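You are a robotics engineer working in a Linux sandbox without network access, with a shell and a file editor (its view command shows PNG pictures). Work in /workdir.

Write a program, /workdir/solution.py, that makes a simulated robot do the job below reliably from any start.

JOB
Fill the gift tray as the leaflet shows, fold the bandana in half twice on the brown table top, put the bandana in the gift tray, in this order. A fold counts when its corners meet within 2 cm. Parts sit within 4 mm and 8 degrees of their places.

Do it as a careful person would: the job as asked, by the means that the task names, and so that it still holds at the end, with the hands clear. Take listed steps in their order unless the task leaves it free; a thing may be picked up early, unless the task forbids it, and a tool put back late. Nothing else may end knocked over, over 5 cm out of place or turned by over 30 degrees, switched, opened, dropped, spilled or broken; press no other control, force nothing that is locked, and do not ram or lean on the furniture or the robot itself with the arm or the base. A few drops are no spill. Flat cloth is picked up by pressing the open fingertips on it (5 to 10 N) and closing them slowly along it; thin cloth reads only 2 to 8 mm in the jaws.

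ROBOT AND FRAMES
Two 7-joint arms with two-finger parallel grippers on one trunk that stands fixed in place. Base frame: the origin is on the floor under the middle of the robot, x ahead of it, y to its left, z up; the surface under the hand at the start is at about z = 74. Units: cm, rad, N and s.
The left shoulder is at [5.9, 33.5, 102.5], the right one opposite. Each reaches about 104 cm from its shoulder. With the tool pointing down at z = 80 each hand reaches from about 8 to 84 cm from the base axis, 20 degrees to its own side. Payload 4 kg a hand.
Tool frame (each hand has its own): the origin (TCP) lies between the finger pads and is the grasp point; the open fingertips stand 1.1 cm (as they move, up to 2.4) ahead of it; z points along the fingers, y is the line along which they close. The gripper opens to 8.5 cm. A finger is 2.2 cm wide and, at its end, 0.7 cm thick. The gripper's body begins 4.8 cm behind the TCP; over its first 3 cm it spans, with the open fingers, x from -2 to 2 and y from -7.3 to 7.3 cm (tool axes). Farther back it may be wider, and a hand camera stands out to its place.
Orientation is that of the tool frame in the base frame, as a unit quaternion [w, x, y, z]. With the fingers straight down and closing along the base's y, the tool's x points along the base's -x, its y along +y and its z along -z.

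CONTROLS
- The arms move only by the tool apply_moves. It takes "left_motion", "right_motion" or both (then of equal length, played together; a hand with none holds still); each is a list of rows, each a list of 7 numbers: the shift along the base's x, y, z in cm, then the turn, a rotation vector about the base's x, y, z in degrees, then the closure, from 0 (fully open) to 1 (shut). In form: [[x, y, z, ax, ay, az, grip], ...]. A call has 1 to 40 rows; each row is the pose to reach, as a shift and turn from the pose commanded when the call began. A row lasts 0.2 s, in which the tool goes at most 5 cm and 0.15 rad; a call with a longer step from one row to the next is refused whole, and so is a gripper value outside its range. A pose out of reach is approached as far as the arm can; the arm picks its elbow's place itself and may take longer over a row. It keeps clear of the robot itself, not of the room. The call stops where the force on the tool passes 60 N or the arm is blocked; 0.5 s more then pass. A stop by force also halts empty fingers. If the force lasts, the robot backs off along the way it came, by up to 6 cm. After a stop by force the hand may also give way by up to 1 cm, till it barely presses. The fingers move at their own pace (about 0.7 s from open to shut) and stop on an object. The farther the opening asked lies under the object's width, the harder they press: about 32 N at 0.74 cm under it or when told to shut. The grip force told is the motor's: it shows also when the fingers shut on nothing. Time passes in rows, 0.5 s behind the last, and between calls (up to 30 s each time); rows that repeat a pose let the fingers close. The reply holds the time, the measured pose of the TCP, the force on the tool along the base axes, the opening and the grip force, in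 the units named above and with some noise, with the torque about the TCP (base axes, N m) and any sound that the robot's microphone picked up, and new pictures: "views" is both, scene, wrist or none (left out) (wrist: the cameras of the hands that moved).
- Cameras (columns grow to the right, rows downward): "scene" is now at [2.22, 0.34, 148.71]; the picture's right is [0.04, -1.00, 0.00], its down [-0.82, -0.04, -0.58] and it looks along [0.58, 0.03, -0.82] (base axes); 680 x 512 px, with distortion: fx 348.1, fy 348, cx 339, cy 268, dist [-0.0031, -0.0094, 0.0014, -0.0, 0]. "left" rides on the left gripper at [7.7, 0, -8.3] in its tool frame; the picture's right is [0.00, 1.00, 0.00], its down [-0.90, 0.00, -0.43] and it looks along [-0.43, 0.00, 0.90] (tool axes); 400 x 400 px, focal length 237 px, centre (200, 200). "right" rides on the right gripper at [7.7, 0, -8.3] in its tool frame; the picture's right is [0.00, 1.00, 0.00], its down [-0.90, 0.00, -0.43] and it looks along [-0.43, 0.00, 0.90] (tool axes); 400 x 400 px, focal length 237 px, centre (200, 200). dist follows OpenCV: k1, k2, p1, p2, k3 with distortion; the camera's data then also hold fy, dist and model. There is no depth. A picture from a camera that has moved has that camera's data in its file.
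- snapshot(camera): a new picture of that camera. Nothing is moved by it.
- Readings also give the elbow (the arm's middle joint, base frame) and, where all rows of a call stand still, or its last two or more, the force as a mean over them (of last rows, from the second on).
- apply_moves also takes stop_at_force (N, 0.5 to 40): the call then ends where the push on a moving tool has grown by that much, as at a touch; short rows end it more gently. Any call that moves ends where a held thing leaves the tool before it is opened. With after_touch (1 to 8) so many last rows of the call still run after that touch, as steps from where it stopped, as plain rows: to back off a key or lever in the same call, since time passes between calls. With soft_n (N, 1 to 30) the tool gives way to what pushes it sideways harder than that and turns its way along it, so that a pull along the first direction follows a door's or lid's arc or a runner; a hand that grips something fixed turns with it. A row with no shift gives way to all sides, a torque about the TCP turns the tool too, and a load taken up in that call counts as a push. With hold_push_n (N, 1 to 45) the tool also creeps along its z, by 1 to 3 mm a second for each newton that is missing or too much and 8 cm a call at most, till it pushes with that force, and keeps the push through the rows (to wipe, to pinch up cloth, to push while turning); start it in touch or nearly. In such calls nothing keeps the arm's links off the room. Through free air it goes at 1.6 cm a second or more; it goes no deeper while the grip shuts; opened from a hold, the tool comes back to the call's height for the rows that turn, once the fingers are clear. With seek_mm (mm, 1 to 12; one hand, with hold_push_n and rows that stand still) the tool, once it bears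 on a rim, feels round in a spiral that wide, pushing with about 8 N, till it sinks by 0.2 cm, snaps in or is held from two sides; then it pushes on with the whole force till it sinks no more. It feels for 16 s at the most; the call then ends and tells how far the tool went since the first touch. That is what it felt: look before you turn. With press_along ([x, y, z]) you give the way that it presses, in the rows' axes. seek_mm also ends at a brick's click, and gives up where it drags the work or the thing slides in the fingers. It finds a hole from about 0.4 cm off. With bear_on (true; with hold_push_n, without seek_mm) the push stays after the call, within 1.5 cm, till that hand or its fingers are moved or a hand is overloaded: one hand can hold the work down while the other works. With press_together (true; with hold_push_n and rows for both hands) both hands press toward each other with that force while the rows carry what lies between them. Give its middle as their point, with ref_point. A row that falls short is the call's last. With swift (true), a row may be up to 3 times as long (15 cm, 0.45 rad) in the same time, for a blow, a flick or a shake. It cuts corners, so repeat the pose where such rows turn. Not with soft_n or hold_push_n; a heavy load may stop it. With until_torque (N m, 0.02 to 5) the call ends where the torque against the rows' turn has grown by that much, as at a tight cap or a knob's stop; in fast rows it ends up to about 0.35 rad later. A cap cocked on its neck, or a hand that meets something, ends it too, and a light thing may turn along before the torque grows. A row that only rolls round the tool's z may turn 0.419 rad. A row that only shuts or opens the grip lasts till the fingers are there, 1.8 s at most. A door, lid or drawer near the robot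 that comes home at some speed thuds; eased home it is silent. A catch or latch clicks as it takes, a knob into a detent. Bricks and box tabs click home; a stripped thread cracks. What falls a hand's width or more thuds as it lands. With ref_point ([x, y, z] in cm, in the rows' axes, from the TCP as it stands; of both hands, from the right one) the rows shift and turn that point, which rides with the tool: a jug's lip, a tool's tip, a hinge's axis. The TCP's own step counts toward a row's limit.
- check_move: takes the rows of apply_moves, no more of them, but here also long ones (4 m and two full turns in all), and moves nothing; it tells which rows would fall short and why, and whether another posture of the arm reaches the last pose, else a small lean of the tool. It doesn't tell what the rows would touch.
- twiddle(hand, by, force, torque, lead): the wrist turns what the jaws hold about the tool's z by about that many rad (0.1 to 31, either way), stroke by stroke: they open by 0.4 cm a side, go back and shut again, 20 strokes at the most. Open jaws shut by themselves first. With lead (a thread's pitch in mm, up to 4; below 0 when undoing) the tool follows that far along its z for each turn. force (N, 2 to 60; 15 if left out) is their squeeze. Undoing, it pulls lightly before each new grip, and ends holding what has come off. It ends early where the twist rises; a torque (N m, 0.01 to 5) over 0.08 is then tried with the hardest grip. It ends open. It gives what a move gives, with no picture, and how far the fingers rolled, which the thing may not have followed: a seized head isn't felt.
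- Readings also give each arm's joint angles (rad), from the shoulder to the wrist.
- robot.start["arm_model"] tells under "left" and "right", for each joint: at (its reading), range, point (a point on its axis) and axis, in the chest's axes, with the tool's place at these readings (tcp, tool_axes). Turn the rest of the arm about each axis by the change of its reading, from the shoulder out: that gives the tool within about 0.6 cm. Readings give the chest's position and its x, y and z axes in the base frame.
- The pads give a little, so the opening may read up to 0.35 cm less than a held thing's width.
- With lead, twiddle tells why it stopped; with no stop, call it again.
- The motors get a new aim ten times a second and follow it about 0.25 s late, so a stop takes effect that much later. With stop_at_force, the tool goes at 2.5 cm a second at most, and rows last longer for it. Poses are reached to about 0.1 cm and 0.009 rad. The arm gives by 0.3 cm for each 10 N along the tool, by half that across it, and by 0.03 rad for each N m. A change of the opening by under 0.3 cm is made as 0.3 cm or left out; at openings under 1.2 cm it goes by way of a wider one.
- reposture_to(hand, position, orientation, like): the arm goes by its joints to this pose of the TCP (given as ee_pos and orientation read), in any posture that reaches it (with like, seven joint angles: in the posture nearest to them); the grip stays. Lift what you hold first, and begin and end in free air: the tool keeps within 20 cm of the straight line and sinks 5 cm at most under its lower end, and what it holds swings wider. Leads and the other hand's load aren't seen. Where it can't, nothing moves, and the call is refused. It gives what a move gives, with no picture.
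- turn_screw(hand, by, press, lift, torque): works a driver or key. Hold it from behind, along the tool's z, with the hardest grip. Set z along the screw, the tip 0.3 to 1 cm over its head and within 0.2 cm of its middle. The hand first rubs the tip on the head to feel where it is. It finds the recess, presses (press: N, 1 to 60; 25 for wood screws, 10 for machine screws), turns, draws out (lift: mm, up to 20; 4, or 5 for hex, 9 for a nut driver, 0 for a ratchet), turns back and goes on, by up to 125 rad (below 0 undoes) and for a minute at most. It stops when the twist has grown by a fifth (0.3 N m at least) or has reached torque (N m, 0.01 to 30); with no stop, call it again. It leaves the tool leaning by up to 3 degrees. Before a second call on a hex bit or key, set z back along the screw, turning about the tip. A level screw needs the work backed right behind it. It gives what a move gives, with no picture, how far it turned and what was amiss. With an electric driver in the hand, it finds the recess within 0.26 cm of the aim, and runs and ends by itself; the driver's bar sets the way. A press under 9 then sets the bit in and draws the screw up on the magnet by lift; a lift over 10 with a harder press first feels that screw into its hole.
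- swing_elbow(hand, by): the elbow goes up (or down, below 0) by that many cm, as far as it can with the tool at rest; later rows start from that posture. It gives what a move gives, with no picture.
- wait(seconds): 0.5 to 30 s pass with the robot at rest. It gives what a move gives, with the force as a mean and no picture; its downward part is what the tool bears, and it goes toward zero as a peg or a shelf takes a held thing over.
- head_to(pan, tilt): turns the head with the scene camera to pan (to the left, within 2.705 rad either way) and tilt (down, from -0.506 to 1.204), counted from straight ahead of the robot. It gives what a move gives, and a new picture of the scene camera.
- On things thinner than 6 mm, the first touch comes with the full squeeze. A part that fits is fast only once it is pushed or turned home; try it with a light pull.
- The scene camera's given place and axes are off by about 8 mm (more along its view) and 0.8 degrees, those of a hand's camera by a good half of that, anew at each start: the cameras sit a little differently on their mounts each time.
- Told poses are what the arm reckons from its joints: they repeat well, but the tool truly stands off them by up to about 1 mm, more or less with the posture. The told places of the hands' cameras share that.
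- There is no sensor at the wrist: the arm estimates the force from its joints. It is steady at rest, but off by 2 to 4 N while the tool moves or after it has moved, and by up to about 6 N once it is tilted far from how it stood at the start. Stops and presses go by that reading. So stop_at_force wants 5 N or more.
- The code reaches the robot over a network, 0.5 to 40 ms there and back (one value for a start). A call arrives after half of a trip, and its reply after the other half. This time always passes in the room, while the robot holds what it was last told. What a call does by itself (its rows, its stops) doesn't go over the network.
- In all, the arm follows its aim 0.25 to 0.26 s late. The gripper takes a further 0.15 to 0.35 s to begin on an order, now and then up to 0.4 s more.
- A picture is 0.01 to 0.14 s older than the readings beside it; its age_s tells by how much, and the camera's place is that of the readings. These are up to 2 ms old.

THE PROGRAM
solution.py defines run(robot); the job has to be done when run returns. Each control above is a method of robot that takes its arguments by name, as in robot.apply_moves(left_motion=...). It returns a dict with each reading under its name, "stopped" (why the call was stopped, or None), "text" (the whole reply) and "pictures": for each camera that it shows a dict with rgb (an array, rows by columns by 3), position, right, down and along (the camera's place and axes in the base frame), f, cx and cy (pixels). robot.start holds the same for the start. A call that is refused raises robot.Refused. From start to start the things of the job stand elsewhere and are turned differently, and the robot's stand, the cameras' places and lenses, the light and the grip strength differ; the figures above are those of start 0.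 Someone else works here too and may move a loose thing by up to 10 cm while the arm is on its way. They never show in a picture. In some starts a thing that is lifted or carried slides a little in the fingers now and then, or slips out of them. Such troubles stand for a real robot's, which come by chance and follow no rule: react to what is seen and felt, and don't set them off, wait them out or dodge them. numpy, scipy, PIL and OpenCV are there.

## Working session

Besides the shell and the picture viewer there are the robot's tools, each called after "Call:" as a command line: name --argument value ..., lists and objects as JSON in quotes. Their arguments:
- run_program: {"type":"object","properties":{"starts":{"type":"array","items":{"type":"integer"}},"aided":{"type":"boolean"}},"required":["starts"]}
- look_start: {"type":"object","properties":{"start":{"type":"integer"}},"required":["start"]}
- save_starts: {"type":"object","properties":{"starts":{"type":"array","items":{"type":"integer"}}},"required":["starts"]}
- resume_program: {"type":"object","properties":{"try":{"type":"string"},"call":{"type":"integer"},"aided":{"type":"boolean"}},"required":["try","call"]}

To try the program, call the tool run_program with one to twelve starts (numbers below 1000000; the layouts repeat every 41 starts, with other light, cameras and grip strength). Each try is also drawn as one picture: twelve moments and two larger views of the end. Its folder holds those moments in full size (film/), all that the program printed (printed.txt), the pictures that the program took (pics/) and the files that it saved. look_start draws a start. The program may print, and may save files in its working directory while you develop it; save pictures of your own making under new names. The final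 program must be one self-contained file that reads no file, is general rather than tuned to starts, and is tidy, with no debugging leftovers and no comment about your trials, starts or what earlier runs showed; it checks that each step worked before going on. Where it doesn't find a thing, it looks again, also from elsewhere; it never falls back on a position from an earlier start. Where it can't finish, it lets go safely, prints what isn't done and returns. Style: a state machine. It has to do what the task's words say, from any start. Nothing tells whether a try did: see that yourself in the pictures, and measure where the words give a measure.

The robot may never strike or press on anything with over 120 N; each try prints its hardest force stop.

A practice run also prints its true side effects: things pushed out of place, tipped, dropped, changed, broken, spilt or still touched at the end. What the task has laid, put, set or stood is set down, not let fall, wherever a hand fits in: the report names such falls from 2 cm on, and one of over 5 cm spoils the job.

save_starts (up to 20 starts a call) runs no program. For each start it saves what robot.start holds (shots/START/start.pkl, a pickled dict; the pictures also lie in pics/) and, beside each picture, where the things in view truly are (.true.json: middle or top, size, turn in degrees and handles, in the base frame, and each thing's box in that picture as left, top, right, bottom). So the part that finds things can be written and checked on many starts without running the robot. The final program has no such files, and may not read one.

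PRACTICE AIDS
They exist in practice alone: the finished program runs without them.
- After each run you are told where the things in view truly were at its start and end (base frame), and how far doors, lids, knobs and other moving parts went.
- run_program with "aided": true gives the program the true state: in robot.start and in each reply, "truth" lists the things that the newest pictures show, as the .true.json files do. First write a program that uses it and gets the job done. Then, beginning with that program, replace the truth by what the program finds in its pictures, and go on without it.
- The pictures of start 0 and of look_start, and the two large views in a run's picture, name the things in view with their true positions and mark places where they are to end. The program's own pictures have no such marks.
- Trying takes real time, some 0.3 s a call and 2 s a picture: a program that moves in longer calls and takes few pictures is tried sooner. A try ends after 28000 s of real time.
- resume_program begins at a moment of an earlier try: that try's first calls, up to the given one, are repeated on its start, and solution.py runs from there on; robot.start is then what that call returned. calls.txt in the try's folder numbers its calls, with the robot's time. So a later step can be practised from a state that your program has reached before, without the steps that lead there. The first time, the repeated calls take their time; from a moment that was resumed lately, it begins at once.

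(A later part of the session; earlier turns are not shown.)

```bash
cd /workdir && cat src/c_vision.py
```

```text
# ---------------------------------------------------------------- seeing

def tip_reach(opening):
    """How far the fingertips stand ahead of the TCP."""
    return np.sqrt(32.66 - (opening / 2 - .55) ** 2) - 3.255


def finger_shades(opening):
    """Boxes in the tool frame that cover all that the palm and the fingers hide from the hand's camera."""
    tip, palm = tip_reach(opening), Solid(0, 0, (3.6, 7), -8, -4.9)
    return [palm] + [Solid(0, side * (opening / 2 + middle), size, tip - far, tip - near) for side in (-1, 1)
                     for middle, size, far, near in ((.6, (2.6, 1.6), 2, -.2), (1., (2.8, 2.4), 4, 1.2), (1.9, (3.6, 4.2), 7.5, 3))]


class Camera:
    """What is learnt about one camera: the error of its mount (cm, degrees), and how it shows the table's brown."""

    def __init__(self):
        self.mount, self.calibrated, self.brown = np.zeros(6), False, None


class View:
    """One picture, with the camera that took it, its hand's tool at that moment, and points along the arms in view."""

    def __init__(self, picture, camera, tool=None, opening=0., limbs=()):
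        axes = np.array([picture['right'], picture['down'], picture['along']]).T
        self.told = Frame(picture['position'], Rotation.from_matrix(axes).as_matrix())
        self.camera, self.tool, self.limbs = camera, tool, limbs
        self.shades = finger_shades(opening) if tool else []
        self.f, self.centre = vec(picture['f'], picture.get('fy', picture['f'])), vec(picture['cx'], picture['cy']) - .5
        rgb = np.asarray(picture['rgb'], np.float32)
        if picture.get('dist') is not None:
            lens = np.array([[self.f[0], 0, self.centre[0]], [0, self.f[1], self.centre[1]], [0, 0, 1]])
            rgb = cv2.undistort(rgb, lens, vec(*picture['dist']))
        self.rgb, self.size = cv2.GaussianBlur(rgb, (0, 0), .7), vec(*rgb.shape[1::-1])
        if camera.brown is None:
            camera.brown = self.table_colour()

    def colour(self):
        """A mask for each colour, told by red and blue against green and by brightness, all against the table's."""
        logs = np.log(self.rgb + 4) - self.camera.brown
        red, blue, light = logs[..., 0] - logs[..., 1], logs[..., 2] - logs[..., 1], logs.mean(2)
        brown = (np.abs(red) < .12) & (np.abs(blue + 1.7 * red) < .15)
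        return {
            'brown': brown,
            'gold': (blue + 2 * red < -.21) & (blue < -.04) & (red > -.2) & (red < .3),
            'green': (red < -.2) & (blue < np.minimum(-.25 - red, .15)),
            'teal': (red < -.62) & (blue > .22) & (blue < .52),
            'blue': (red < -.1) & (blue > .2 + .7 * np.minimum(-red, .3) + .25 * np.maximum(-.45 - red, 0)),
            'red': (red > .05) & (blue > .08) & (blue + red > .28),
            'pale': (red > -.45) & (red < -.13) & (blue > .02) & (blue < .43) & (light > -.1),
            'black': (light < -.6) & (red < -.1) & (blue > .05) & (blue < .4)}

    @property
    def eye(self):
        return self.told @ Frame(self.camera.mount[:3], turn(self.camera.mount[3:]))

    def logs_at(self, points):
        pixels = self.project(points)
        return np.log(self.sample(pixels[None, self.inside(pixels)])[0] + 4)

    def table_colour(self):
        """The commonest brown in the direction of the table top."""
        found = self.logs_at(np.array(list(itertools.product(range(35, 90), range(-65, 45), [TABLE])), float))
        tint, middle = found[:, [0, 2]] - found[:, [1]], vec(.33, -.38)
        for width in (.18, .13, .1, .1):
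            chosen = norm(tint - middle, axis=1) < width
            middle = np.median(tint[chosen], 0)
        return np.median(found[chosen], 0)

    def take_colours_from(self, tray_pose):
        """The table's sheen shifts its colour in close views; the tray's matt floor is the steadier standard."""
        floor = np.array(list(itertools.product(range(-6, 7), range(-8, 9), [TRAY_WALL])), float)
        self.camera.brown = np.median(self.logs_at(tray_pose(floor)), 0) - (.58, .815, 1.)

    def project(self, points):
        q = self.eye.inv(points)
        return q[..., :2] / np.maximum(q[..., 2:], .5) * self.f + self.centre

    def inside(self, pixels, margin=1):
        return ((pixels >= margin) & (pixels <= self.size - 1 - margin)).all(-1)

    def ground(self, pixels, z):
        """Where the rays of these pixels meet the level z."""
        eye = self.eye
        rays = np.c_[(pixels - self.centre) / self.f, np.ones(len(pixels))] @ eye.R.T
        return eye.p + rays * ((z - eye.p[2]) / np.minimum(rays[:, 2], -.05))[:, None]

    def sample(self, pixels, image=None):
        pixels = pixels.astype(np.float32)
        return cv2.remap(self.rgb if image is None else image, pixels[..., 0], pixels[..., 1], cv2.INTER_CUBIC,
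                         borderMode=cv2.BORDER_REPLICATE)

    def sees(self, points, placed, own=None):
        """Which points are in the picture and hidden neither by the fingers nor by the placed things."""
        eye, seen = self.eye.p, self.inside(self.project(points), 4)
        for thing, pose in placed.items():
            local, origin = pose.inv(points), pose.inv(eye)
            for solid in thing.solids:
                seen &= ~solid.hides(local, origin, -.09 if thing is own else .1)
        for solid in self.shades:
            seen &= ~solid.hides(self.tool.inv(points), self.tool.inv(eye))
        return seen

    def cover(self, placed):
        """A mask of the pixels that the arms, the fingers and the placed things take up."""
        mask = np.zeros(self.rgb.shape[:2], np.uint8)
        corners = np.array(list(itertools.product((-1, 1), repeat=3)))
        shapes = [(pose, solid, 3 if thing.name == 'leaflet' else .3) for thing, pose in placed.items() for solid in thing.solids]
        for pose, solid, margin in shapes + [(self.tool, solid, 0) for solid in self.shades]:
            points = pose(solid.mid + corners * (solid.half + margin))
            if self.eye.inv(points)[:, 2].max() > 1:
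                cv2.fillConvexPoly(mask, cv2.convexHull(np.round(self.project(points)).astype(np.int32)), 1)
        for point in self.limbs:
            depth = self.eye.inv(point)[2]
            if depth > 12:
                cv2.circle(mask, np.round(self.project(point)).astype(int).tolist(), int(8 * self.f[0] / depth), 1, -1)
        return mask > 0

    def cloth(self):
        """A mask of the bandana with its white pattern."""
        teal = cv2.morphologyEx(self.colour['teal'].astype(np.uint8), cv2.MORPH_OPEN, np.ones((2, 2), np.uint8))
        near = cv2.morphologyEx(teal, cv2.MORPH_CLOSE, np.ones((15, 15), np.uint8))
        return ndimage.binary_fill_holes(near)


class Finder:
    """Finds a thing by colour: a pose is good where its shape covers its colours and just outside they end."""

    def __init__(self, thing, views, others):
        self.thing, self.views, self.maps = thing, views, []
        colours = [solid.colour for solid in thing.looks]
        for view in views:
            unknown = view.cover(others) | view.colour['black'] | view.cloth()
            against = np.where(view.colour['brown'], -1, -.3)
            self.maps.append(np.array([np.pad(np.where(view.colour[c], 1, against) * ~unknown, 1) for c in colours]))
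        self.skins = [self.skin(0), self.skin(.7 * thing.grain)]

    def skin(self, grow):
        skins = [solid.grown(grow).skin(self.thing.grain) for solid in self.thing.looks]
        parts = [(points, areas, np.full(len(points), index)) for index, (points, areas) in enumerate(skins)]
        points, areas, colour = (np.concatenate(column) for column in zip(*parts))
        scatter = np.random.default_rng(0).uniform(-.4, .4, points.shape) * self.thing.grain
        return points + np.cross(scatter, areas / norm(areas, axis=1, keepdims=True)), areas, colour

    def rate(self, R, p):
        """For each pose its score, and the share of its visible area that shows its colours."""
        sums = np.zeros((2, 3, len(p)))
        for view, evidence in zip(self.views, self.maps):
            eye = view.eye
            spin, shift = (eye.R.T @ R).astype(np.float32), eye.inv(p).astype(np.float32)
            for k, (points, areas, colour) in enumerate(self.skins):
                q = spin @ points.T.astype(np.float32) + shift[:, :, None]
                depth = np.maximum(q[:, 2], 2)
                area = np.maximum(-((spin @ areas.T.astype(np.float32)) * q).sum(1), 0) / depth ** 3 * view.f[0] ** 2
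                u, v = (np.clip(q[:, i] / depth * view.f[i] + view.centre[i] + 1.5, 0, view.size[i] + 1).astype(int) for i in (0, 1))
                found = evidence[colour, v, u]
                sums[k] += (area * found).sum(1), (area * (found > 0)).sum(1), (area * (found != 0)).sum(1)
        (score, coloured, seen), (_, coloured_wide, seen_wide) = sums
        spill = np.clip((coloured_wide - coloured) / np.maximum(seen_wide - seen, .15 * seen + 1), 0, 1)
        return score + .3 * coloured - 1.2 * spill * coloured, coloured / (seen + 10)

    def spots(self, z, rng):
        """Places at the level z within the blobs of the thing's colour; those in a blob of about its size count most."""
        spots, chances = [], []
        for view, evidence in zip(self.views, self.maps):
            _, labels, blobs, centres = cv2.connectedComponentsWithStats((evidence[0, 1:-1, 1:-1] > 0).astype(np.uint8))
            v, u = np.nonzero(labels)
            inward = rng.uniform(size=(len(u), 1)) ** .3
            spots.append(view.ground(np.c_[u, v] * (1 - inward) + centres[labels[v, u]] * inward, z))
            area = blobs[labels[v, u], cv2.CC_STAT_AREA] * (norm(spots[-1] - view.eye.p, axis=1) / view.f[0]) ** 2
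            ratio = area / (4 * self.thing.looks[0].half[0] * self.thing.looks[0].half[1])
            chances.append(np.minimum(3 * ratio, 1) / np.maximum(ratio / 3, 1) ** 2)
        return np.vstack(spots), np.concatenate(chances)

    def search(self, allowed, floor=lambda spots: TABLE, rests=None, rng=np.random.default_rng(0)):
        """The best pose whose place passes the test allowed, with its score and share; None if nothing shows."""
        best = None
        for rest in rests or self.thing.rests[:1]:
            middle = rest(self.thing.looks[0].mid)
            spots, chances = self.spots(TABLE + middle[2], rng)
            chances = chances * allowed(spots)
            if not chances.any():
                continue
            count = int(np.clip(np.count_nonzero(chances), 400, 2500))
            tries = np.c_[spots[rng.choice(len(spots), count, p=chances / chances.sum()), :2], rng.uniform(0, 360, count)]
            tries[:, :2] -= (Rotation.from_euler('z', tries[:, 2:], degrees=True).apply(middle))[:, :2]
            for spread in (2., 1.4, 1., .7, .5, .3, .2, .12, .07):
                R = Rotation.from_euler('z', tries[:, 2:], degrees=True).as_matrix()
                p = np.c_[tries[:, :2], np.zeros(len(tries)) + floor(tries[:, :2])] + R @ rest.p
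                score, share = self.rate(R @ rest.R, p)
                order = np.argsort(-np.where(allowed(p), score, -np.inf))[:int(4 + 25 * spread)]
                top = (score[order[0]], share[order[0]], Frame(p[order[0]], R[order[0]] @ rest.R))
                scatter = spread * self.thing.grain * vec(1, 1, 50 / self.thing.radius)
                tries = np.vstack([tries[order], np.repeat(tries[order], 8, 0) + rng.normal(size=(8 * len(order), 3)) * scatter])
            if best is None or top[0] > best[0]:
                best = top
        return best


class Match:
    """The edges of a picture that lie nearest to the visible edges of a thing, within about sigma pixels."""

    def __init__(self, view, thing, placed, sigma):
        self.view, self.thing, pose = view, thing, placed[thing]
        edges = thing.edges[view.sees(pose(thing.edges[:, :3]), placed, thing)]
        self.points, self.count, self.agreeing = edges[:, :3], len(edges), 0
        if not len(edges):
            return
        pixels = view.project(pose(self.points))
        along = view.project(pose(self.points + .05 * edges[:, 3:])) - pixels
        self.normals = along[:, ::-1] * (1, -1) / np.maximum(norm(along, axis=1, keepdims=True), 1e-9)
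        steps = np.arange(-3 * sigma - 1, 3 * sigma + 1.01, .5)
        profile = view.sample(pixels[:, None] + self.normals[:, None] * steps[:, None])
        slope, steps = norm(profile[:, 2:] - profile[:, :-2], axis=2), steps[1:-1]
        peak = np.pad((slope[:, 1:-1] >= slope[:, 2:]) & (slope[:, 1:-1] >= slope[:, :-2]), ((0, 0), (1, 1)))
        k = np.clip((peak * np.minimum(slope, 30) * np.exp(-.5 * (steps / sigma) ** 2)).argmax(1), 1, len(steps) - 2)
        rows = np.arange(len(k))
        before, top, after = slope[rows, k - 1], slope[rows, k], slope[rows, k + 1]
        offset = steps[k] + .25 * (before - after) / np.minimum(before - 2 * top + after, -1e-6) * peak[rows, k]
        self.pixels = pixels + self.normals * offset[:, None]
        self.weights = np.clip((top - 3) / 12, 0, 1) * peak[rows, k]
        self.agreeing = int(((self.weights > .2) & (np.abs(offset) < 1.3)).sum())

    def linear(self, pose):
        """The misses in pixels, and how they change with the thing's pose and with the camera's mount."""
        eye, points = self.view.eye, pose(self.points)
        q = eye.inv(points)
        across = self.normals * self.view.f / q[:, 2:]
        a = np.c_[across, -(across * q[:, :2]).sum(1) / q[:, 2]]
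        world = a @ eye.R.T
        miss = ((self.view.project(points) - self.pixels) * self.normals).sum(1)
        return miss, np.c_[world, np.radians(np.cross(points - pose.p, world))], -np.c_[a, np.radians(np.cross(q, a))]


def freedom(shifts, turns, axes=np.eye(3)):
    """How far a pose may be off along and about the given axes (cm, degrees), as the weights of a prior."""
    return np.kron(np.eye(2), axes) @ np.diag(1 / np.r_[shifts, turns] ** 2) @ np.kron(np.eye(2), axes.T)


ON_THE_TABLE = freedom((3, 3, .02), (.02, .02, 30))


def solve(matches, placed, priors, sigma, camera=None):
    """Moves the things in priors (thing: expected pose and freedom), and the camera's mount, onto the matches."""
    slot = {thing: np.arange(6) + 6 * k + 6 for k, thing in enumerate(priors)}
    for _ in range(3):
        H, g = np.zeros((6 + 6 * len(slot),) * 2), np.zeros(6 + 6 * len(slot))
        H[:6, :6] = np.eye(6) * (3 if camera else 1e12)
        g[:6] = 3 * camera.mount if camera else 0
        for thing, (expected, weight) in priors.items():
            H[np.ix_(slot[thing], slot[thing])] = weight
            g[slot[thing]] = weight @ np.r_[placed[thing].p - expected.p, turn_of(placed[thing].R @ expected.R.T)]
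        for match in matches:
            if match.count:
                miss, by_pose, by_mount = match.linear(placed[match.thing])
                J, index = np.c_[by_mount, by_pose], np.r_[:6, slot[match.thing]]
                weight = match.weights / (1 + (miss / (.6 * sigma)) ** 2) ** 2
                H[np.ix_(index, index)] += J.T @ (weight[:, None] * J)
                g[index] += J.T @ (weight * miss)
        step = -np.linalg.solve(H, g)
        for thing, index in slot.items():
            placed[thing] = placed[thing].shifted(step[index[:3]]).turned(step[index[3:]])
        if camera:
            camera.mount = camera.mount + step[:6]


def fit(views, placed, priors, camera=None, sigmas=(4, 3, 2, 1.4, 1)):
    """Fits the things in priors to the pictures' edges. Tells for each how many edge points agree, and their share."""
    for sigma in sigmas:
        matches = [Match(view, thing, placed, sigma) for view in views for thing in priors]
        solve(matches, placed, priors, sigma, camera)
    result = {}
    for thing in priors:
        agreeing, count = np.sum([(m.agreeing, m.count) for m in matches if m.thing is thing], 0)
        result[thing] = agreeing, agreeing / max(count, 1)
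    return result


def find_leaflet(view, others):
    """The leaflet's pose by its foot: a pale line as long as itself, with bare table before it and beside it."""
    x, y = np.meshgrid(np.arange(30, 130, .5), np.arange(-100, 60, .5), indexing='ij')
    pixels, known = view.project(np.stack([x, y, 0 * x + TABLE], -1)), ~view.cover(others) & ~view.cloth()
    contrast = view.sample(pixels, (known * (view.colour['pale'] * 1. - view.colour['brown'])).astype(np.float32)) * view.inside(pixels)
    offsets, best = np.stack(np.meshgrid(*[np.arange(-30, 30.1, .5)] * 2, 0, indexing='ij'), -1)[:, :, 0], (.55, None)
    for yaw in range(-130, -49, 2):
        along, behind, _ = np.moveaxis(frame(yaw=yaw).inv(offsets), -1, 0)
        face, front = (np.abs(along) < 20.5) & (behind > 0) & (behind < 1.5), (np.abs(along) < 21) & (behind < 0) & (behind > -1.5)
        beside = (np.abs(along) > 22) & (np.abs(along) < 27) & (behind > 0) & (behind < 1.5)
        score = cv2.filter2D(contrast, -1, .4 * face / face.sum() - .3 * front / front.sum() - .3 * beside / beside.sum())
        k = np.unravel_index(score.argmax(), score.shape)
        if score[k] > best[0]:
            best = score[k], frame(x[k], y[k], TABLE, yaw) @ Frame(R=turn((-27, 0, 0)))
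    print('  leaflet', best[0], best[1] and (best[1].p, heading(best[1].R[:, 0])))  #D
    return best[1]


def rib_signs(views, placed, tray):
    """How much more the tray's walls show ribs where its pose expects them than at the other end."""
    signs = []
    for end in (1, -1):
        total = 1e-6
        for view, side in itertools.product(views, (-1, 1)):
            grid = np.stack(np.meshgrid(side * np.linspace(10.1, 10.4, 4), end * (SLOT_Y + np.arange(-2, 2.01, .1)), (2.4, 2.95),
                                        indexing='ij'), -1)
            points = placed[tray](grid.transpose(0, 2, 1, 3).reshape(8, -1, 3))
            if view.sees(points[-1], {t: pose for t, pose in placed.items() if t is not tray}).all():
                light = np.log(view.sample(view.project(points)).mean(2) + 4).reshape(4, 2, -1).mean(0)
                total += np.abs(light - ndimage.gaussian_filter1d(light, 6, mode='nearest'))[:, 6:-6].mean()
        signs.append(total)
    return signs[0] / signs[1]
```

```bash
cd /workdir && cat src/e_scene.py dev/e_parts.py
```

```text
# ---------------------------------------------------------------- knowing where things are

CRUISE = 89.                                        # the TCP's height on its way over the table
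PARTS = ('divider', 'insert', 'yellow', 'green', 'blue', 'pink', 'pot', 'gold ring', 'silver ring')


def hand_points(opening):
    """Points on the fingers, and on the rest of the hand with its camera, in the tool frame."""
    fingers = []
    for back in (0, .6, 1.3, 2, 2.8, 3.6, 4.4, 5.2, 6, 7):
        thick, half = np.interp(back, (0, 3.6, 4.6, 6), (.75, 1.45, 2.6, 3.1)), np.interp(back, (3.2, 4.2), (1.1, 1.9))
        fingers += [(x * half, side * (opening / 2 + y * thick), tip_reach(opening) - back)
                    for x in (-1, 0, 1) for y in (0, .5, 1) for side in (-1, 1)]
    palm = list(itertools.product((-2, 0, 2), (-2, 0, 2), (-4.8,))) + list(itertools.product((-4, 0, 4), (-6.5, -3, 0, 3, 6.5), (-8,)))
    camera = list(itertools.product((5.8, 7.7, 9.7), (-1.8, 0, 1.8), (-7.5, -11)))
    wrist = [(7.5 * x, 5 * y, z) for x, y, _ in map(towards, range(0, 360, 30)) for z in (-13, -18, -24)]
    return np.array(fingers), np.array(palm + camera + wrist, float)


def in_reach_of_view(spots):
    return (np.abs(spots[:, 0] - 70) < 45) & (np.abs(spots[:, 1] + 8) < 78)


class Scene:
    """Where the things are, and the looks and ways by which the hands find them."""

    def __init__(self, body):
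        self.body, self.things = body, make_things()
        self.placed, self.hosts = {}, {}            # each thing's pose, and for a seated part what it sits in
        self.last_seen = {}
        self.tray, self.insert, self.leaflet = (self.things[name] for name in ('tray', 'insert', 'leaflet'))

    def others(self, *things):
        return {thing: pose for thing, pose in self.placed.items() if thing not in things}

    def put(self, thing, pose):
        """Notes a thing's new pose; what sits in it goes along."""
        if thing in self.placed:
            change = pose @ self.placed[thing].inv
            for rider in [rider for rider, host in self.hosts.items() if host is thing]:
                self.put(rider, change @ self.placed[rider])
        self.placed[thing] = pose

    def riders(self, thing):
        direct = [rider for rider, host in self.hosts.items() if host is thing]
        return direct + [further for rider in direct for further in self.riders(rider)]

    def clearance(self, points, *ignored):
        """The least distance from the points to any thing but the ignored ones, up to 3 cm."""
        least, middle = 3., points.mean(0)
        extent = norm((points - middle)[:, :2], axis=1).max()
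        for thing, pose in self.others(*ignored).items():
            if thing is self.leaflet or norm((pose.p - middle)[:2]) < extent + thing.radius + 5:
                least = min(least, thing.distance(points, pose).min())
        return least

    def floor(self, spots):
        """The height of what a thing would rest on at these places: the tray's floor or the table."""
        if self.tray not in self.placed:
            return TABLE
        local = self.placed[self.tray].inv(np.c_[spots[:, :2], np.zeros(len(spots))])
        return TABLE + TRAY_WALL * (np.abs(local[:, :2]) < np.divide(TRAY_SIZE, 2)).all(1)

    def on_bare_table(self, points):
        """Whether the points lie over the stretch of table that the things first took up, and off the bandana."""
        flat = points[:, :2].astype(float).tolist()
        return all(cv2.pointPolygonTest(self.table, p, False) > 0 and cv2.pointPolygonTest(self.cloth_outline, p, True) < -3 for p in flat)

    # ---- ways

    def off_the_leaflet(self, stance):
        """The stance, drawn back from the leaflet far enough for the hand to turn there."""
        if self.leaflet not in self.placed:
            return stance
        pose = self.placed[self.leaflet]
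        offset, back = stance.p - pose.p, level(pose.R[:, 2])
        near = offset @ back + 13 - .45 * (stance.p[2] - 8 - TABLE)
        return stance.but(by=-back * near) if near > 0 and abs(offset @ pose.R[:, 0]) < 36 else stance

    def way(self, start, goal, cruise=CRUISE):
        """Up, across and down from one stance to another."""
        low, high = (stance.but(z=max(stance.p[2], cruise)) for stance in (start, goal))
        way = [low, self.off_the_leaflet(low), self.off_the_leaflet(high).but(opening=goal.opening), high, goal]
        return [b for a, b in zip([start] + way, way) if norm(a.p - b.p) + abs(a.yaw - b.yaw) > .05] or [goal]

    def travel(self, hand, goal, cruise=CRUISE, rest=1):
        self.body.move(hand, *self.way(self.body.stance(hand), goal, cruise), rest=rest)

    def park(self, *hands):
        """Takes hands out to their sides, clear of the things and of the head's view."""
        for hand in hands:
            p = vec(26, 68 if hand == 'left' else -68, 100)
            self.travel(hand, Stance(p, self.body.arms[hand].bearing(p) + 180, opening=self.body.asked[hand]), 96, rest=0)

    def look(self, point, height, yaw=None, hand='right'):
        """A picture from over a point, with the wrist turned as near to yaw (from the arm's bearing) as it can be."""
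        arm, now = self.body.arms[hand], self.body.stance(hand)
        bearing, outward = arm.bearing(point), level(point - arm.shoulder)
        yaw = np.clip(now.yaw - bearing, 50, 310) if yaw is None else yaw
        for lean, spin in sorted(itertools.product((0, 10, 20, 30, 40, 50, -15), (0, 30, -30, 70, -70, 120, -120)),
                                 key=lambda choice: 2.5 * abs(choice[0]) + abs(choice[1])):
            stance = Stance(point, bearing + yaw + spin, outward * lean, now.opening)
            stance = stance.but(by=-stance.tool.R[:, 2] * height)
            if (ARM_SPAN[0] < arm.span(stance.tool) < ARM_SPAN[1]
                    and self.clearance(stance.tool(np.vstack(hand_points(now.opening)))) > 2
                    and self.body.can_go(hand, self.way(now, stance))):
                self.travel(hand, stance)
                return self.body.view(hand)
        raise Trouble('there is no place to look from')

    # ---- finding

    def settle(self, views, thing, pose):
        """A resting thing's pose refined on the edges in the pictures, how many of them agree, and their share."""
        def refined(start):
            placed = {**self.placed, thing: start}
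            agreeing, share = fit(views, placed, {thing: (start, ON_THE_TABLE)})[thing]
            return placed[thing], agreeing, share

        best = refined(pose)
        for _ in range(2):
            if not .3 < best[2] < .9:
                break
            shifts = [best[0].R @ towards(angle) * thing.grain / 2 for angle in range(0, 360, 90)]
            other = max((refined(best[0].shifted(at_height(shift, 0))) for shift in shifts), key=lambda result: result[1])
            if other[1] < 1.1 * best[1]:
                break
            best = other
        return best

    def find(self, thing, views, near=None, within=14., lying=False):
        """Searches the pictures for a thing, and keeps its pose if it shows well enough."""
        finder, refuted = Finder(thing, views, self.others(thing)), []

        def allowed(spots):
            chosen = in_reach_of_view(spots) if near is None else norm((spots - near)[:, :2], axis=1) < within
            return np.all([chosen] + [norm((spots - spot)[:, :2], axis=1) > thing.radius for spot in refuted], 0)

        for _ in range(3):
            found = finder.search(allowed, self.floor if thing is not self.tray else lambda spots: TABLE, thing.rests if lying else None)
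            if found is None:
                break
            _, coloured, pose = found
            flips = [pose, pose.turned((0, 0, 180))] if thing is self.insert else [pose]
            pose, agreeing, share = max((self.settle(views, thing, p) for p in flips), key=lambda result: result[1])
            print('  found', thing.name, round(found[0]), round(found[1], 2), agreeing, round(share, 2), pose.p, round(heading(pose.R[:, 0]), 1))  #D
            if coloured > .35 and share > (.78 if views[0].camera.calibrated and thing is not self.tray else .5) and agreeing >= 12:
                self.put(thing, pose)
                return True
            refuted.append(pose.p)
        return False

    def confirm(self, thing, view):
        """Whether the picture shows a thing where it is thought to be; if so, its pose is refined."""
        pose, agreeing, share = self.settle([view], thing, self.placed[thing])
        print('  confirm', thing.name, agreeing, round(share, 2), pose.p - self.placed[thing].p)  #D
        if agreeing < 15 or share < (.55 if thing is self.tray else .68):
            return False
        self.put(thing, pose)
        return True

    def update(self, view, wanted=None):
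        """Checks the wanted part and the loose ones in plain view; one that has been moved is sought, or else forgotten."""
        for thing in [self.things[name] for name in PARTS]:
            if thing in self.placed and thing not in self.hosts:
                points = self.placed[thing](thing.points)
                plain = norm(points.mean(0) - view.eye.p) < 32 and view.sees(points, self.others(thing)).mean() > .7
                if (plain or thing is wanted) and not self.confirm(thing, view):
                    self.last_seen[thing] = self.placed[thing].p
                    if not self.find(thing, [view], self.placed[thing].p):
                        print('! lost', thing.name)  #D
                        del self.placed[thing]

    def locate(self, thing):
        """Looks for a thing from place after place: first where it was, then all over the table."""
        middle = (self.placed[self.leaflet].p + self.home) / 2
        near = self.last_seen.get(thing)
        places = [] if near is None else [(near, 17, None), (near, 24, 130)]
        places += [(middle + (dx, dy, 0), 26, yaw) for dx, dy, yaw in ((-16, 0, 100), (6, 8, 260), (-16, -22, 230), (-14, 22, 120))]
        views = []
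        for point, height, yaw in places:
            views.append(self.look(at_height(point, TABLE), height, yaw))
            if self.find(thing, views[-2:], lying=near is not None):
                return
        raise Trouble(f'the {thing.name} is nowhere to be seen')

    def overview(self):
        """Finds the large things from the head, with both hands out of the way."""
        self.park(*HANDS)
        large = [self.things[name] for name in ('insert', 'divider', 'tray')]
        for pan, tilt in ((-.1, .95), (-.45, .85), (.25, 1.05)):
            self.body.robot.head_to(pan=pan, tilt=tilt)
            view = self.body.view('scene')
            if all([thing in self.placed or self.find(thing, [view]) for thing in large]):
                leaflet = find_leaflet(view, self.placed)
                if leaflet:
                    self.placed[self.leaflet] = leaflet
                    return view
        raise Trouble('not found: ' + ', '.join(thing.name for thing in large + [self.leaflet] if thing not in self.placed))

    def calibrate(self, views, things):
        """Finds the error of a camera's mount from its pictures of large things."""
        camera, matches = views[0].camera, []
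        rough = dict(self.placed)
        for view, thing in itertools.product(views, things):
            kept = self.placed[thing]
            if view.sees(kept(thing.points), {}).mean() > .75 and self.find(thing, [view], kept.p, 4):
                if self.placed[thing].R[:, 0] @ kept.R[:, 0] < 0 and thing is not self.insert:
                    self.placed[thing] = self.placed[thing].turned((0, 0, 180))
                if angle_between(self.placed[thing].R[:, 0], rough[thing].R[:, 0]) < 8:
                    matches.append(Match(view, thing, self.placed, 1))
                else:
                    self.placed[thing] = kept
        priors = {thing: (self.placed[thing], ON_THE_TABLE) for thing in things}
        for sigma in (40, 10, 3):
            solve(matches, self.placed, priors, sigma, camera)
        camera.calibrated = True
        for thing in things:
            fit(views, self.placed, priors, camera, (3, 2))
            self.placed[thing] = self.settle(views, thing, self.placed[thing])[0]
        return fit(views, self.placed, priors, camera, (3, 2, 1.4, 1, 1))

    def survey(self):
        """Finds all things to a fraction of a millimetre, and the error of the right hand's camera with them."""
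        overview = self.overview()
        middle, tray = self.placed[self.insert].p, self.placed[self.tray].p
        self.home = middle
        views = [self.look(tray, 27, 170), self.look(middle + (-3, -3, 0), 28, 80), self.look(middle, 14, 110),
                 self.look(middle, 14, 250), self.look(middle + (-3, 8, 0), 28, 280)]
        views[0].take_colours_from(self.placed[self.tray])
        result = self.calibrate(views, [self.insert, self.tray, self.things['divider']])
        print('mount', views[0].camera.mount, [(t.name, r) for t, r in result.items()])  #D
        if min(share for _, share in result.values()) < .55:
            raise Trouble('the pictures do not agree with one another')
        ribs = rib_signs(views, self.placed, self.tray)
        print('ribs', ribs)  #D
        if ribs < 1:
            self.placed[self.tray] = self.placed[self.tray].turned((0, 0, 180))
        for name in ('green', 'blue', 'pink', 'yellow', 'pot', 'gold ring', 'silver ring'):
            self.find(self.things[name], views)
        known = [thing for thing in self.placed if thing is not self.leaflet]
        fit(views, self.placed, {thing: (self.placed[thing], ON_THE_TABLE) for thing in known}, views[0].camera, (2, 1.4, 1))
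        print('mount', views[0].camera.mount)  #D
        self.map_table(overview)

    def map_table(self, overview):
        _, labels, blobs, _ = cv2.connectedComponentsWithStats(overview.cloth().astype(np.uint8))
        rows, columns = np.nonzero(labels == 1 + blobs[1:, cv2.CC_STAT_AREA].argmax())
        cloth = overview.ground(np.c_[columns, rows], TABLE)
        taken = np.vstack([cloth] + [pose(thing.points) for thing, pose in self.others(self.leaflet).items()])
        self.cloth_outline, self.table = (cv2.convexHull(points[:, :2].astype(np.float32)) for points in (cloth, taken))
        grid = np.array(list(itertools.product(range(25, 90, 3), range(-80, 30, 3), [TABLE])))
        self.table_spots = np.array([spot for spot in grid if self.on_bare_table(spot[None])])
def exp(robot):
    body=Body(robot); scene=Scene(body); H=Handler(body,scene)
    scene.survey()
    shift=H.tray_shift()
    if shift is not None:
        print('! shift',shift); H.slide_tray(shift); scene.confirm(scene.tray,scene.look(scene.placed[scene.tray].p,24))
    for name in PARTS:
        thing=scene.things[name]
        for k in range(7):
          try:
            if thing not in scene.placed: scene.locate(thing)
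            t0=time.time(); plan=H.devise(thing,H.seat_goals(thing))
            if plan: plan.final=True
            else: plan=H.devise(thing,H.free_goals(thing))
            print('  devise',round(time.time()-t0,1))
            if plan is None: print('! no plan',name); return
            if not H.take(plan): continue
            if plan.final and H.seat(): break
            H.set_down()
          except Trouble as e:
            print('!',str(e)[:150])
            if H.grip is None or body.holds('right'): return
            scene.last_seen[thing]=body.tool('right').p; H.grip=None; body.grip('right',8.5)
        else: print('! no take',name); return
        view=body.view('right'); host=scene.hosts[thing]; scene.confirm(host,view); seat=SEATS[name]
        if not scene.confirm(thing,view): print('! not seated',name); return
        print('  sits',name,((scene.placed[host]@seat.pose).inv@scene.placed[thing]).p)
    scene.park('right')
```

```bash
cd /workdir && cat src/f_parts.py
```

```text
# ---------------------------------------------------------------- handling the parts

PAD_DEPTH = .9                                      # a part is held this far behind the fingertips
EASY_REACH = 68.                                    # from the shoulder, with the fingers straight down
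SLACK, RELEASE = 1.6, 1.1                           # how much wider than a part the fingers open to take and to leave it


class Seat:
    """Where a part belongs: its host, its pose there, how deep it goes in and how far above the floor it is let go."""

    def __init__(self, host, pose, depth, early=0.):
        self.host, self.pose, self.depth, self.early = host, pose, depth, early


SEATS = {
    'divider': Seat('tray', frame(0, SLOT_Y, TRAY_WALL), TRAY_HEIGHT - TRAY_WALL),
    'insert': Seat('tray', frame(0, INSERT_Y, TRAY_WALL), TRAY_HEIGHT - TRAY_WALL, early=1.1),   # no finger fits beside it
    **{name: Seat('insert', frame(x, 0, INSERT_TOP - POCKET_DEPTH), POCKET_DEPTH) for name, x in POCKET_X.items()},
    'pot': Seat('insert', frame(WELL_X, 0, INSERT_TOP - WELL_DEPTH), WELL_DEPTH),
    'gold ring': Seat('insert', frame(PEG_X, 0, INSERT_TOP), PEG_TOP - INSERT_TOP),
    'silver ring': Seat('insert', frame(PEG_X, 0, INSERT_TOP + RING_HEIGHT), PEG_TOP - INSERT_TOP - RING_HEIGHT)}



def lead_in(name, attempt):
    """The poses by which a part passes the rim of its seat, from where its foot is level with that rim."""
    if name == 'divider':
        # One end, then the other, sweeps across its slot as it sinks; the first end is kept against its wall.
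        end, poses = vec(-10.45, 0, 0), []
        for t in np.linspace(0, 1, 37):
            poses.append(Frame((.2, .22 * np.sin(6 * np.pi * t), .25 - .7 * t), turn((0, -3, 0))))
        for t in np.linspace(0, 1, 37):
            poses.append(Frame((-.2 - .2 * t, 0, -.45 - .1 * t), turn((0, 2.2 * (t - 1), .7 * np.sin(6 * np.pi * t)))))
        return [Frame(end) @ pose @ Frame(-end) for pose in poses]
    if name == 'insert':
        # Its outer edge dips in first and is laid against the wall, which leaves the other one clear of the ribs.
        edge = vec(0, 2.8, 0)
        return [Frame(edge + (0, y, z), turn((roll, 0, 0))) @ Frame(-edge)
                for y, z, roll in ((-.15, 1, -6), (-.15, -.3, -6), (.35, -.35, -6), (.45, -.8, 0))]
    aside = towards(135 * attempt) * min(.04 * attempt, .16)
    return [Frame(aside + z * UP) for z in (.4, -.5)]


# Where a part may be gripped: the point between the pads, the line they close along, the width, and a cost.
ALONG, ACROSS = vec(1, 0, 0), vec(0, 1, 0)
GRIPS = {
    'divider': [((x, 0, z), ACROSS, 1.2, cost + z - 1.9) for x, cost in ((-2.2, 0), (-4.5, 1), (2.5, 2.5), (5, 3.5)) for z in (1.9, 2.6)],
    'insert': [((x, 0, z), side * ACROSS, 5.6, abs(x) / 3 + 3.65 - z) for x in (0, 2, -2, 4, -4) for z in (3.65, 2.5) for side in (1, -1)],
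    **dict.fromkeys(POCKET_X, [((0, 0, 2.85), ACROSS, 1.6, 0), ((0, 0, 3.15), ACROSS, 1.6, .5),
                               ((0, 0, 2), ACROSS, 1.6, 1), ((0, 0, 2.4), ALONG, 2.4, 1.5)]),
    'pot': [((0, 0, 2.75), ACROSS, 3.2, 0), ((0, 0, 3.05), ACROSS, 3.2, .7), ((0, 0, 1.9), ACROSS, 3.2, 1)],
    **dict.fromkeys(('gold ring', 'silver ring'), [((0, 0, 1.15), ACROSS, 2.6, 0), ((0, 0, 1.45), ACROSS, 2.6, .8),
                                                   ((0, 0, 1.7), ACROSS, 2.6, 2)])}


AS_TAKEN, SLID = ((.2, .06, .04), (.4, .5, .5)), ((.04, .06, .5), (.4, 2, .5))   # how a part may sit in the fingers


class Plan:
    """How a part is taken and where it goes: the tool in the part's frame at either end, and the spin of the part."""

    def __init__(self, thing, width, hold, taking, spin, goal):
        self.thing, self.width, self.hold, self.taking, self.spin, self.goal = thing, width, hold, taking, spin, goal
        self.final = False                          # whether the goal is the part's seat
        self.squeeze = 0 if thing.name == 'divider' else width - .35    # the others are held gently: the insert would crush
        self.opening = min(width + SLACK + angle_between(hold.R[:, 1], taking.R[:, 1]) / 25, WIDE_OPEN)


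class Planner:
    """Chooses how the right hand grips a thing so that it can both take it and leave it."""

    def __init__(self, body, scene):
        self.body, self.scene, self.arm = body, scene, body.arms['right']

    def strain(self, tool):
        """How awkward a tool pose is for the arm."""
        lean, span = angle_between(tool.R[:, 2], -UP), max(self.arm.span(tool), self.arm.span(tool.shifted(7 * UP)))
        if lean > 52 or span > ARM_SPAN[1] or self.arm.span(tool) < ARM_SPAN[0]:
            return np.inf
        twist = (heading(-tool.R[:, 0]) - self.arm.bearing(tool.p)) % 360 - 180
        return (lean / 18) ** 2 + (twist / 140) ** 4 + max(span - 68, 0) / 3

    def crowding(self, thing, pose, tool, openings):
        """How near the hand comes to the table and to other things as it goes in and out."""
        fingers, rest = (np.vstack(group) for group in zip(*map(hand_points, openings)))
        points = tool(np.vstack([fingers, rest]))
        swept = np.vstack([points, points + 2 * UP, points + 4.5 * UP, points - 2.5 * tool.R[:, 2], points - 5 * tool.R[:, 2]])
        room = min(self.scene.clearance(swept, thing), thing.distance(tool(rest), pose).min())
        return np.inf if min(room, points[:, 2].min() - TABLE) < .12 else .25 / room

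    def holds(self, thing):
        """The ways to hold a thing: cost, the tool in the thing's frame, and the width between the pads."""
        upright = self.scene.placed[thing].R[2, 2] > .8
        for (point, closing, width, cost), back in itertools.product(GRIPS[thing.name], (0,) if upright else (0, .5, 1)):
            for angle in (0, 10, -10, 20, -20, 30, -30, 45, -45, 60, -60, 90, -90, 120, -120, 135, -135, 180):
                fingers = turn(closing * angle) @ -UP
                axes = np.c_[np.cross(closing, fingers), closing, fingers]
                yield cost + back, Frame(point + fingers * (PAD_DEPTH - back - tip_reach(width)), axes), width
        if thing.name == 'insert':
            # At the end of the arm's reach the fingers lean across it: one lies on its upper edge, the other's tip on its side.
            for x, side, skew in itertools.product((0, 3, -3), (1, -1), (10, -10, 18, -18)):
                axes = turn((skew, 0, 0)) @ frame(yaw=90 - 90 * side).R @ FINGERS_DOWN
                down = PAD_DEPTH + 5.6 * np.sin(np.radians(abs(skew)))
                tips = vec(x, -2.8 * np.sign(skew), INSERT_TOP - down)
                width = 5.6 * np.cos(np.radians(skew)) + down * np.sin(np.radians(abs(skew)))
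                yield 2 + abs(x) / 3, Frame(tips + axes @ (0, side * np.sign(skew) * width / 2, -tip_reach(width)), axes), width

    def takings(self, thing, hold, width):
        """The tool poses that lead to a hold, with their costs: the narrow divider squares itself to leaning fingers."""
        pivot = Frame((0, 0, tip_reach(width) - PAD_DEPTH))
        return [(hold @ pivot.turned((skew, 0, 0)) @ pivot.inv, 2 * bool(skew) + abs(skew) / 8)
                for skew in ((0, 12, -12, 22, -22, 32, -32) if thing.name == 'divider' else (0,))]

    def devise(self, thing, goals):
        """The easiest plan that takes a part to one of the goals (pose, cost); None if there is none."""
        pose, queue, order = self.scene.placed[thing], [], itertools.count()
        for cost, hold, width in self.holds(thing):
            picks = sorted(((c + self.strain(pose @ frame(yaw=spin) @ taking), spin, taking) for spin in thing.spins
                            for taking, c in self.takings(thing, hold, width)), key=lambda entry: entry[0])
            if picks[0][0] < np.inf:
                places = sorted(((c + 1.5 * self.strain(goal @ hold), goal) for goal, c in goals), key=lambda entry: entry[0])
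                heapq.heappush(queue, (cost + picks[0][0] + places[0][0], next(order), (cost, hold, width, picks, places)))
        tried = 0
        while queue and queue[0][0] < np.inf and tried < 60:
            total, _, entry = heapq.heappop(queue)
            if isinstance(entry, Plan):
                tried += 1
                if self.body.can_go('right', self.way_of(entry)):
                    print('  plan', thing.name, round(total, 1), entry.hold.p, 'lean', *[s.lean for s in self.stances(entry)], 'yaw', *[round(s.yaw) for s in self.stances(entry)])  #D
                    return entry
                continue
            cost, hold, width, picks, places = entry
            places = [(c + self.crowding(thing, goal, goal @ hold, (width, width + RELEASE)), goal) for c, goal in places[:16] if c < np.inf]
            for c, spin, taking in picks[:16] if min(c for c, _ in places) < np.inf else []:
                plans = [(d, Plan(thing, width, hold, taking, spin, goal)) for d, goal in places if c + d < np.inf]
                if plans:
                    c += self.crowding(thing, pose, pose @ frame(yaw=spin) @ taking, (width, plans[0][1].opening))
                for d, plan in plans:
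                    take, leave = self.stances(plan)
                    heapq.heappush(queue, (cost + c + d + abs(take.yaw - leave.yaw) / 400, next(order), plan))
        return None

    def stances(self, plan):
        taken = self.scene.placed[plan.thing] @ frame(yaw=plan.spin)
        return self.arm.stance(taken @ plan.taking, plan.opening), self.arm.stance(plan.goal @ plan.hold, plan.squeeze)

    def way_of(self, plan):
        take, leave = self.stances(plan)
        before = take.but(by=-7 * take.tool.R[:, 2])
        return self.scene.way(self.body.stance('right'), before) + [take] + self.scene.way(take, leave)

    def seat_goals(self, thing):
        seat = SEATS[thing.name]
        pose = (self.scene.placed[self.scene.things[seat.host]] @ seat.pose).shifted(seat.early * UP)
        return [(pose @ frame(yaw=spin), 0) for spin in thing.spins]

    def free_goals(self, thing, rest=Frame()):
        """Free places in easy reach, on the table or in the tray, where a part may stand to be gripped anew."""
        scene, goals = self.scene, []
        spots = np.vstack([scene.table_spots, scene.placed[scene.tray]((0, BED_Y, 0))])
        for spot, z in zip(spots, scene.floor(spots)):
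            cost = (norm((spot - self.arm.shoulder)[:2]) - 52) ** 2 / 80
            for yaw in range(0, 360, 30) if cost < 3 and scene.clearance(at_height(spot, TABLE + 2)[None], thing) > 2.9 else ():
                pose = frame(spot[0], spot[1], z, yaw) @ rest
                points = pose(thing.points[::3])
                room = scene.clearance(at_level(points, TABLE + 2.5), thing)
                if room > 1.5 and scene.on_bare_table(points):
                    goals.append((pose, cost + 6 / room))
        return sorted(goals, key=lambda goal: goal[1])[:72]


class Handler(Planner):
    """Picks and places rigid things with the right hand."""

    def __init__(self, body, scene):
        super().__init__(body, scene)
        self.plan = self.grip = None                # grip: the held part in the tool frame

    def take(self, plan):
        """Looks at the part once more from close by, and grips and lifts it. False if it has to be planned anew."""
        body, scene, thing = self.body, self.scene, plan.thing
        take, expected = self.stances(plan)[0], scene.placed[thing]
        scene.travel('right', take.but(by=-7 * take.tool.R[:, 2]))
        scene.update(body.view('right'), thing)
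        pose = scene.placed.get(thing)
        if pose is None or norm(pose.p - expected.p) > .7 or norm(turn_of(pose.R @ expected.R.T)) > 8:
            return False
        pose = pose @ frame(yaw=plan.spin)
        take = Stance.of(pose @ plan.taking, take.yaw, take.opening)
        body.move('right', take.but(by=-4 * take.tool.R[:, 2]))
        body.go({'right': [take]}, step=.5, rest=1, stop_at_force=7)
        tool = body.tool('right')
        if norm(tool.p - take.p) < .45:
            body.grip('right', plan.squeeze)
        print('  take', tool.p - take.p, 'width', body.width('right'), body.reading['right_grasp_force'])  #D
        if not body.holds('right') or abs(body.width('right') - plan.width + .1) > .35:
            self.let_go(plan.opening, -take.tool.R[:, 2])
            return False
        squared = tool @ plan.taking.inv @ plan.hold
        self.plan, self.grip = plan, Frame(squared.inv(pose.p) * (1, 0, 1) + plan.hold.inv.p * ACROSS, plan.hold.R.T)
        del scene.placed[thing]
        body.move('right', body.stance('right').but(by=1.5 * UP), step=.75)
        return True

    def let_go(self, opening, away=UP):
        self.body.grip('right', opening)
        self.grip, stance = None, self.body.stance('right')
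        self.body.move('right', stance.but(by=2.5 * away), stance.but(by=7 * away), step=2, rest=1)

    def inspect(self, view):
        """Measures how the part sits in the fingers: as it was, or slid down or swung about the pads since."""
        thing, tool, pose = self.plan.thing, view.tool, view.tool @ self.grip
        if not self.body.holds('right'):
            raise Trouble(f'the {thing.name} has slipped from the fingers')
        axes = np.c_[np.cross(tool.R[:, 1], UP), tool.R[:, 1], UP]

        def fitted(start, play):
            placed = {**self.scene.placed, thing: start}
            shifts, turns = play[0], np.multiply(play[1], (1, .05 if thing.name == 'divider' else 1, 1))
            return (*fit([view], placed, {thing: (start, freedom(shifts, turns, axes))})[thing], placed[thing])

        best = fitted(pose, AS_TAKEN)
        if best[1] < .7 or norm(best[2].p - pose.p) > .2:
            pads = tool @ Frame((0, 0, tip_reach(self.plan.width) - PAD_DEPTH))
            starts = [((pads @ Frame(R=turn((0, swing, 0))) @ pads.inv @ pose).shifted(-drop * UP), abs(swing) + 10 * drop)
                      for swing in (0, 7, -7, 16, -16, 28, -28) for drop in (0, .45, .9)]
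            fits = [(fitted(start, SLID), change) for start, change in starts]
            slid = max(fits, key=lambda entry: entry[0][0] * (1 - entry[1] / 150))[0]
            print('  slid?', best[:2], slid[:2])  #D
            best = slid if slid[0] > .9 * best[0] else best
        grip = self.grip  #D
        if best[1] > .55:
            self.grip = tool.inv @ best[2]
        print('  held', best[0], round(best[1], 2), self.grip.p - grip.p, turn_of(self.grip.R @ grip.R.T))  #D

    def measure(self, host):
        """Fits the held part and its host in the same picture, so that the camera's errors drop out."""
        scene, view = self.scene, self.body.view('right')
        self.inspect(view)
        placed = {**scene.placed, self.plan.thing: view.tool @ self.grip}
        agreeing, share = fit([view], placed, {host: (placed[host], freedom((.3, .3, .05), (.1, .1, 2)))})[host]
        print('  host', agreeing, round(share, 2), placed[host].p - scene.placed[host].p, turn_of(placed[host].R @ scene.placed[host].R.T))  #D
        if agreeing >= 20 and share > .65:
            scene.put(host, placed[host])
        return share > .5

    def stance_for(self, pose):
        """The stance that has the held part at this pose."""
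        return Stance.of(pose @ self.grip.inv, self.arm.stance(self.plan.goal @ self.plan.hold, 0).yaw, self.plan.squeeze)

    def touch_down(self, pose, force=6):
        """Lowers the held part on a pose until it bears. Tells how far above that pose it then is."""
        goal = self.stance_for(pose)
        self.body.go({'right': [goal.but(by=-.5 * UP)]}, step=.25, stop_at_force=force)
        return self.body.tool('right').p[2] - goal.p[2]

    def felt(self, short):
        """Takes note that the held part hangs lower than was thought."""
        self.grip = self.grip.shifted(self.body.tool('right').R.T @ (-short * UP))

    def can_leave(self, goal):
        tool, width = goal @ self.grip.inv, self.plan.width
        return self.strain(tool) + self.crowding(self.plan.thing, goal, tool, (width, width + RELEASE)) < np.inf

    def set_down(self):
        """Stands the held part on a free place."""
        scene, plan, thing = self.scene, self.plan, self.plan.thing
        self.body.move('right', self.body.stance('right').but(z=CRUISE), rest=1)
        self.inspect(self.body.view('right'))
        goals = sorted(self.free_goals(thing), key=lambda goal: goal[1] + self.strain(goal[0] @ self.grip.inv))
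        for plan.goal in [plan.goal] * (not plan.final) + [goal for goal, _ in goals]:
            above = self.stance_for(plan.goal.shifted(2.5 * UP))
            if self.can_leave(plan.goal) and self.body.can_go('right', scene.way(self.body.stance('right'), above)):
                scene.travel('right', above)
                short = self.touch_down(plan.goal)
                print('! set down', thing.name, plan.goal.p, round(short, 2))  #D
                scene.placed[thing] = plan.goal
                return self.let_go(min(plan.width + SLACK, WIDE_OPEN))
        raise Trouble(f'there is no place to set the {thing.name} down')

    def level_divider(self, spin):
        """Presses the divider on the tray's end wall, which swings it level in the fingers and tells how low it hangs."""
        wall = self.scene.placed[self.scene.tray] @ frame(0, (TRAY_SIZE[1] - TRAY_WALL) / 2, TRAY_HEIGHT) @ spin
        self.grip = Frame(self.grip.p, self.plan.hold.R.T)
        self.scene.travel('right', self.stance_for(wall.shifted(4 * UP)))
        short = self.touch_down(wall.shifted(-.5 * UP), 9) - .5
        print('  level', round(short, 2))  #D
        self.felt(short + .05)

    def seat(self):
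        """Carries the held part to its seat and sets it in. False if it is still held, and needs another grip."""
        body, scene, plan = self.body, self.scene, self.plan
        thing, seat = plan.thing, SEATS[plan.thing.name]
        host = scene.things[seat.host]
        spin, small = Frame(R=(scene.placed[host] @ seat.pose).R.T @ plan.goal.R), host is scene.insert

        def from_rim(pose):
            return (scene.placed[host] @ seat.pose).shifted(seat.depth * UP) @ spin @ pose

        for attempt in range(7 if small else 3):
            if thing.name == 'divider':
                if not attempt:
                    scene.travel('right', self.stance_for(from_rim(frame(z=10))))
                    self.measure(host)
                self.level_divider(spin)
            if not (attempt and small):
                scene.travel('right', self.stance_for(from_rim(frame(z=4 if small else 10))))
                if not self.measure(host):
                    raise Trouble(f'the {host.name} is not where it was')
            body.move('right', self.stance_for(from_rim(frame(z=1.5 if small else 2.5))), step=2, rest=1)
            if small:
                self.measure(host)
            if not self.can_leave(from_rim(frame(z=seat.early - seat.depth))):
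                print('! cannot leave', thing.name)  #D
                return False
            way = [self.stance_for(from_rim(pose)) for pose in lead_in(thing.name, attempt)]
            aside = (way[-1].p - self.stance_for(from_rim(Frame())).p) * (1, 1, 0)
            bottom = from_rim(frame(z=seat.early - seat.depth)).shifted(aside)
            if body.go({'right': way[:1]}, step=.4, rest=1, stop_at_force=6) or \
                    body.go({'right': way[1:]}, step=.15, stop_at_force=6 if small else 14):
                short = body.tool('right').p[2] - self.stance_for(bottom).p[2]
            else:
                short = self.touch_down(bottom.shifted(.5 * bool(seat.early) * UP)) + .5 * bool(seat.early)
                if .3 < short < .8:
                    short = self.touch_down(bottom.shifted(.5 * UP), 9) + .5
            print('  seat', thing.name, round(short, 2), body.reading['right_force'])  #D
            if short < .7:
                if not small:
                    scene.put(host, scene.placed[host].shifted(.7 * aside))
                scene.placed[thing], scene.hosts[thing] = scene.placed[host] @ seat.pose @ spin, host
                self.let_go(plan.width + RELEASE)
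                return True
            print('! rim', thing.name, attempt, round(short, 2))  #D
            if small and short > seat.depth - .1:
                self.felt(short - seat.depth + .05)
            body.move('right', self.stance_for(from_rim(frame(z=1.5 if small else 4))), step=1)
        return False

    # ---- the tray

    def tray_shift(self):
        """The shortest free shift of the tray that brings all its places into easy reach; None if they are."""
        scene, pose = self.scene, self.scene.placed[self.scene.tray]
        places = pose([(POCKET_X['yellow'], INSERT_Y, 0), (PEG_X, INSERT_Y, 0)])
        outline = pose(scene.tray.edges[:, :3])

        def excess(shift):
            return norm((places + shift - self.arm.shoulder)[:, :2], axis=1).max() - EASY_REACH

        shifts = [length * towards(angle) for length in range(1, 17) for angle in range(100, 261, 10)]
        for shift in sorted(shifts, key=lambda s: norm(s) + 4 * max(excess(s), 0)) if excess(0) > 1.5 else ():
            if min(scene.clearance(outline + t * shift, scene.tray) for t in (.25, .5, .75, 1)) > min(2.5, scene.clearance(outline, scene.tray) - .1):
                return shift
        return None

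    def slide_tray(self, shift):
        """Takes the tray by a wall and slides it over the table."""
        body, scene, pose = self.body, self.scene, self.scene.placed[self.scene.tray]
        half, options = (np.array(TRAY_SIZE) - TRAY_WALL) / 2, []
        grips = [((side * half[0], y), 90) for side in (-1, 1) for y in (-10, -5, 0)]
        grips += [((x, side * half[1]), 0) for side in (-1, 1) for x in (-6, 0, 6)]
        for (point, yaw), flip in itertools.product(grips, (0, 180)):
            tool = pose @ Frame((*point, 1.3 + tip_reach(0)), frame(yaw=yaw + flip).R @ FINGERS_DOWN)
            lever = abs(np.cross(tool.p - pose.p, unit(shift))[2])
            cost = self.strain(tool) + self.strain(tool.shifted(shift)) + self.crowding(scene.tray, pose, tool, (2.4,)) + lever / 4
            options.append((cost, self.arm.stance(tool, 2.4)))
        for cost, stance in sorted(options, key=lambda option: option[0]):
            before = stance.but(by=7 * UP)
            if cost < np.inf and body.can_go('right', scene.way(body.stance('right'), before) + [stance, stance.but(by=shift)]):
                scene.travel('right', before)
                if not scene.confirm(scene.tray, body.view('right')):
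                    raise Trouble('the tray is not where it was')
                body.move('right', stance.but(by=3 * UP))
                if not body.go({'right': [stance]}, step=.5, stop_at_force=7):
                    body.grip('right', 0)
                    body.go({'right': [stance.but(by=shift, opening=0)]}, step=.8, rest=1)
                    scene.put(scene.tray, scene.placed[scene.tray].shifted((body.tool('right').p - stance.p) * (1, 1, 0)))
                self.let_go(2.4)
                return
        raise Trouble('the tray cannot be gripped')
```

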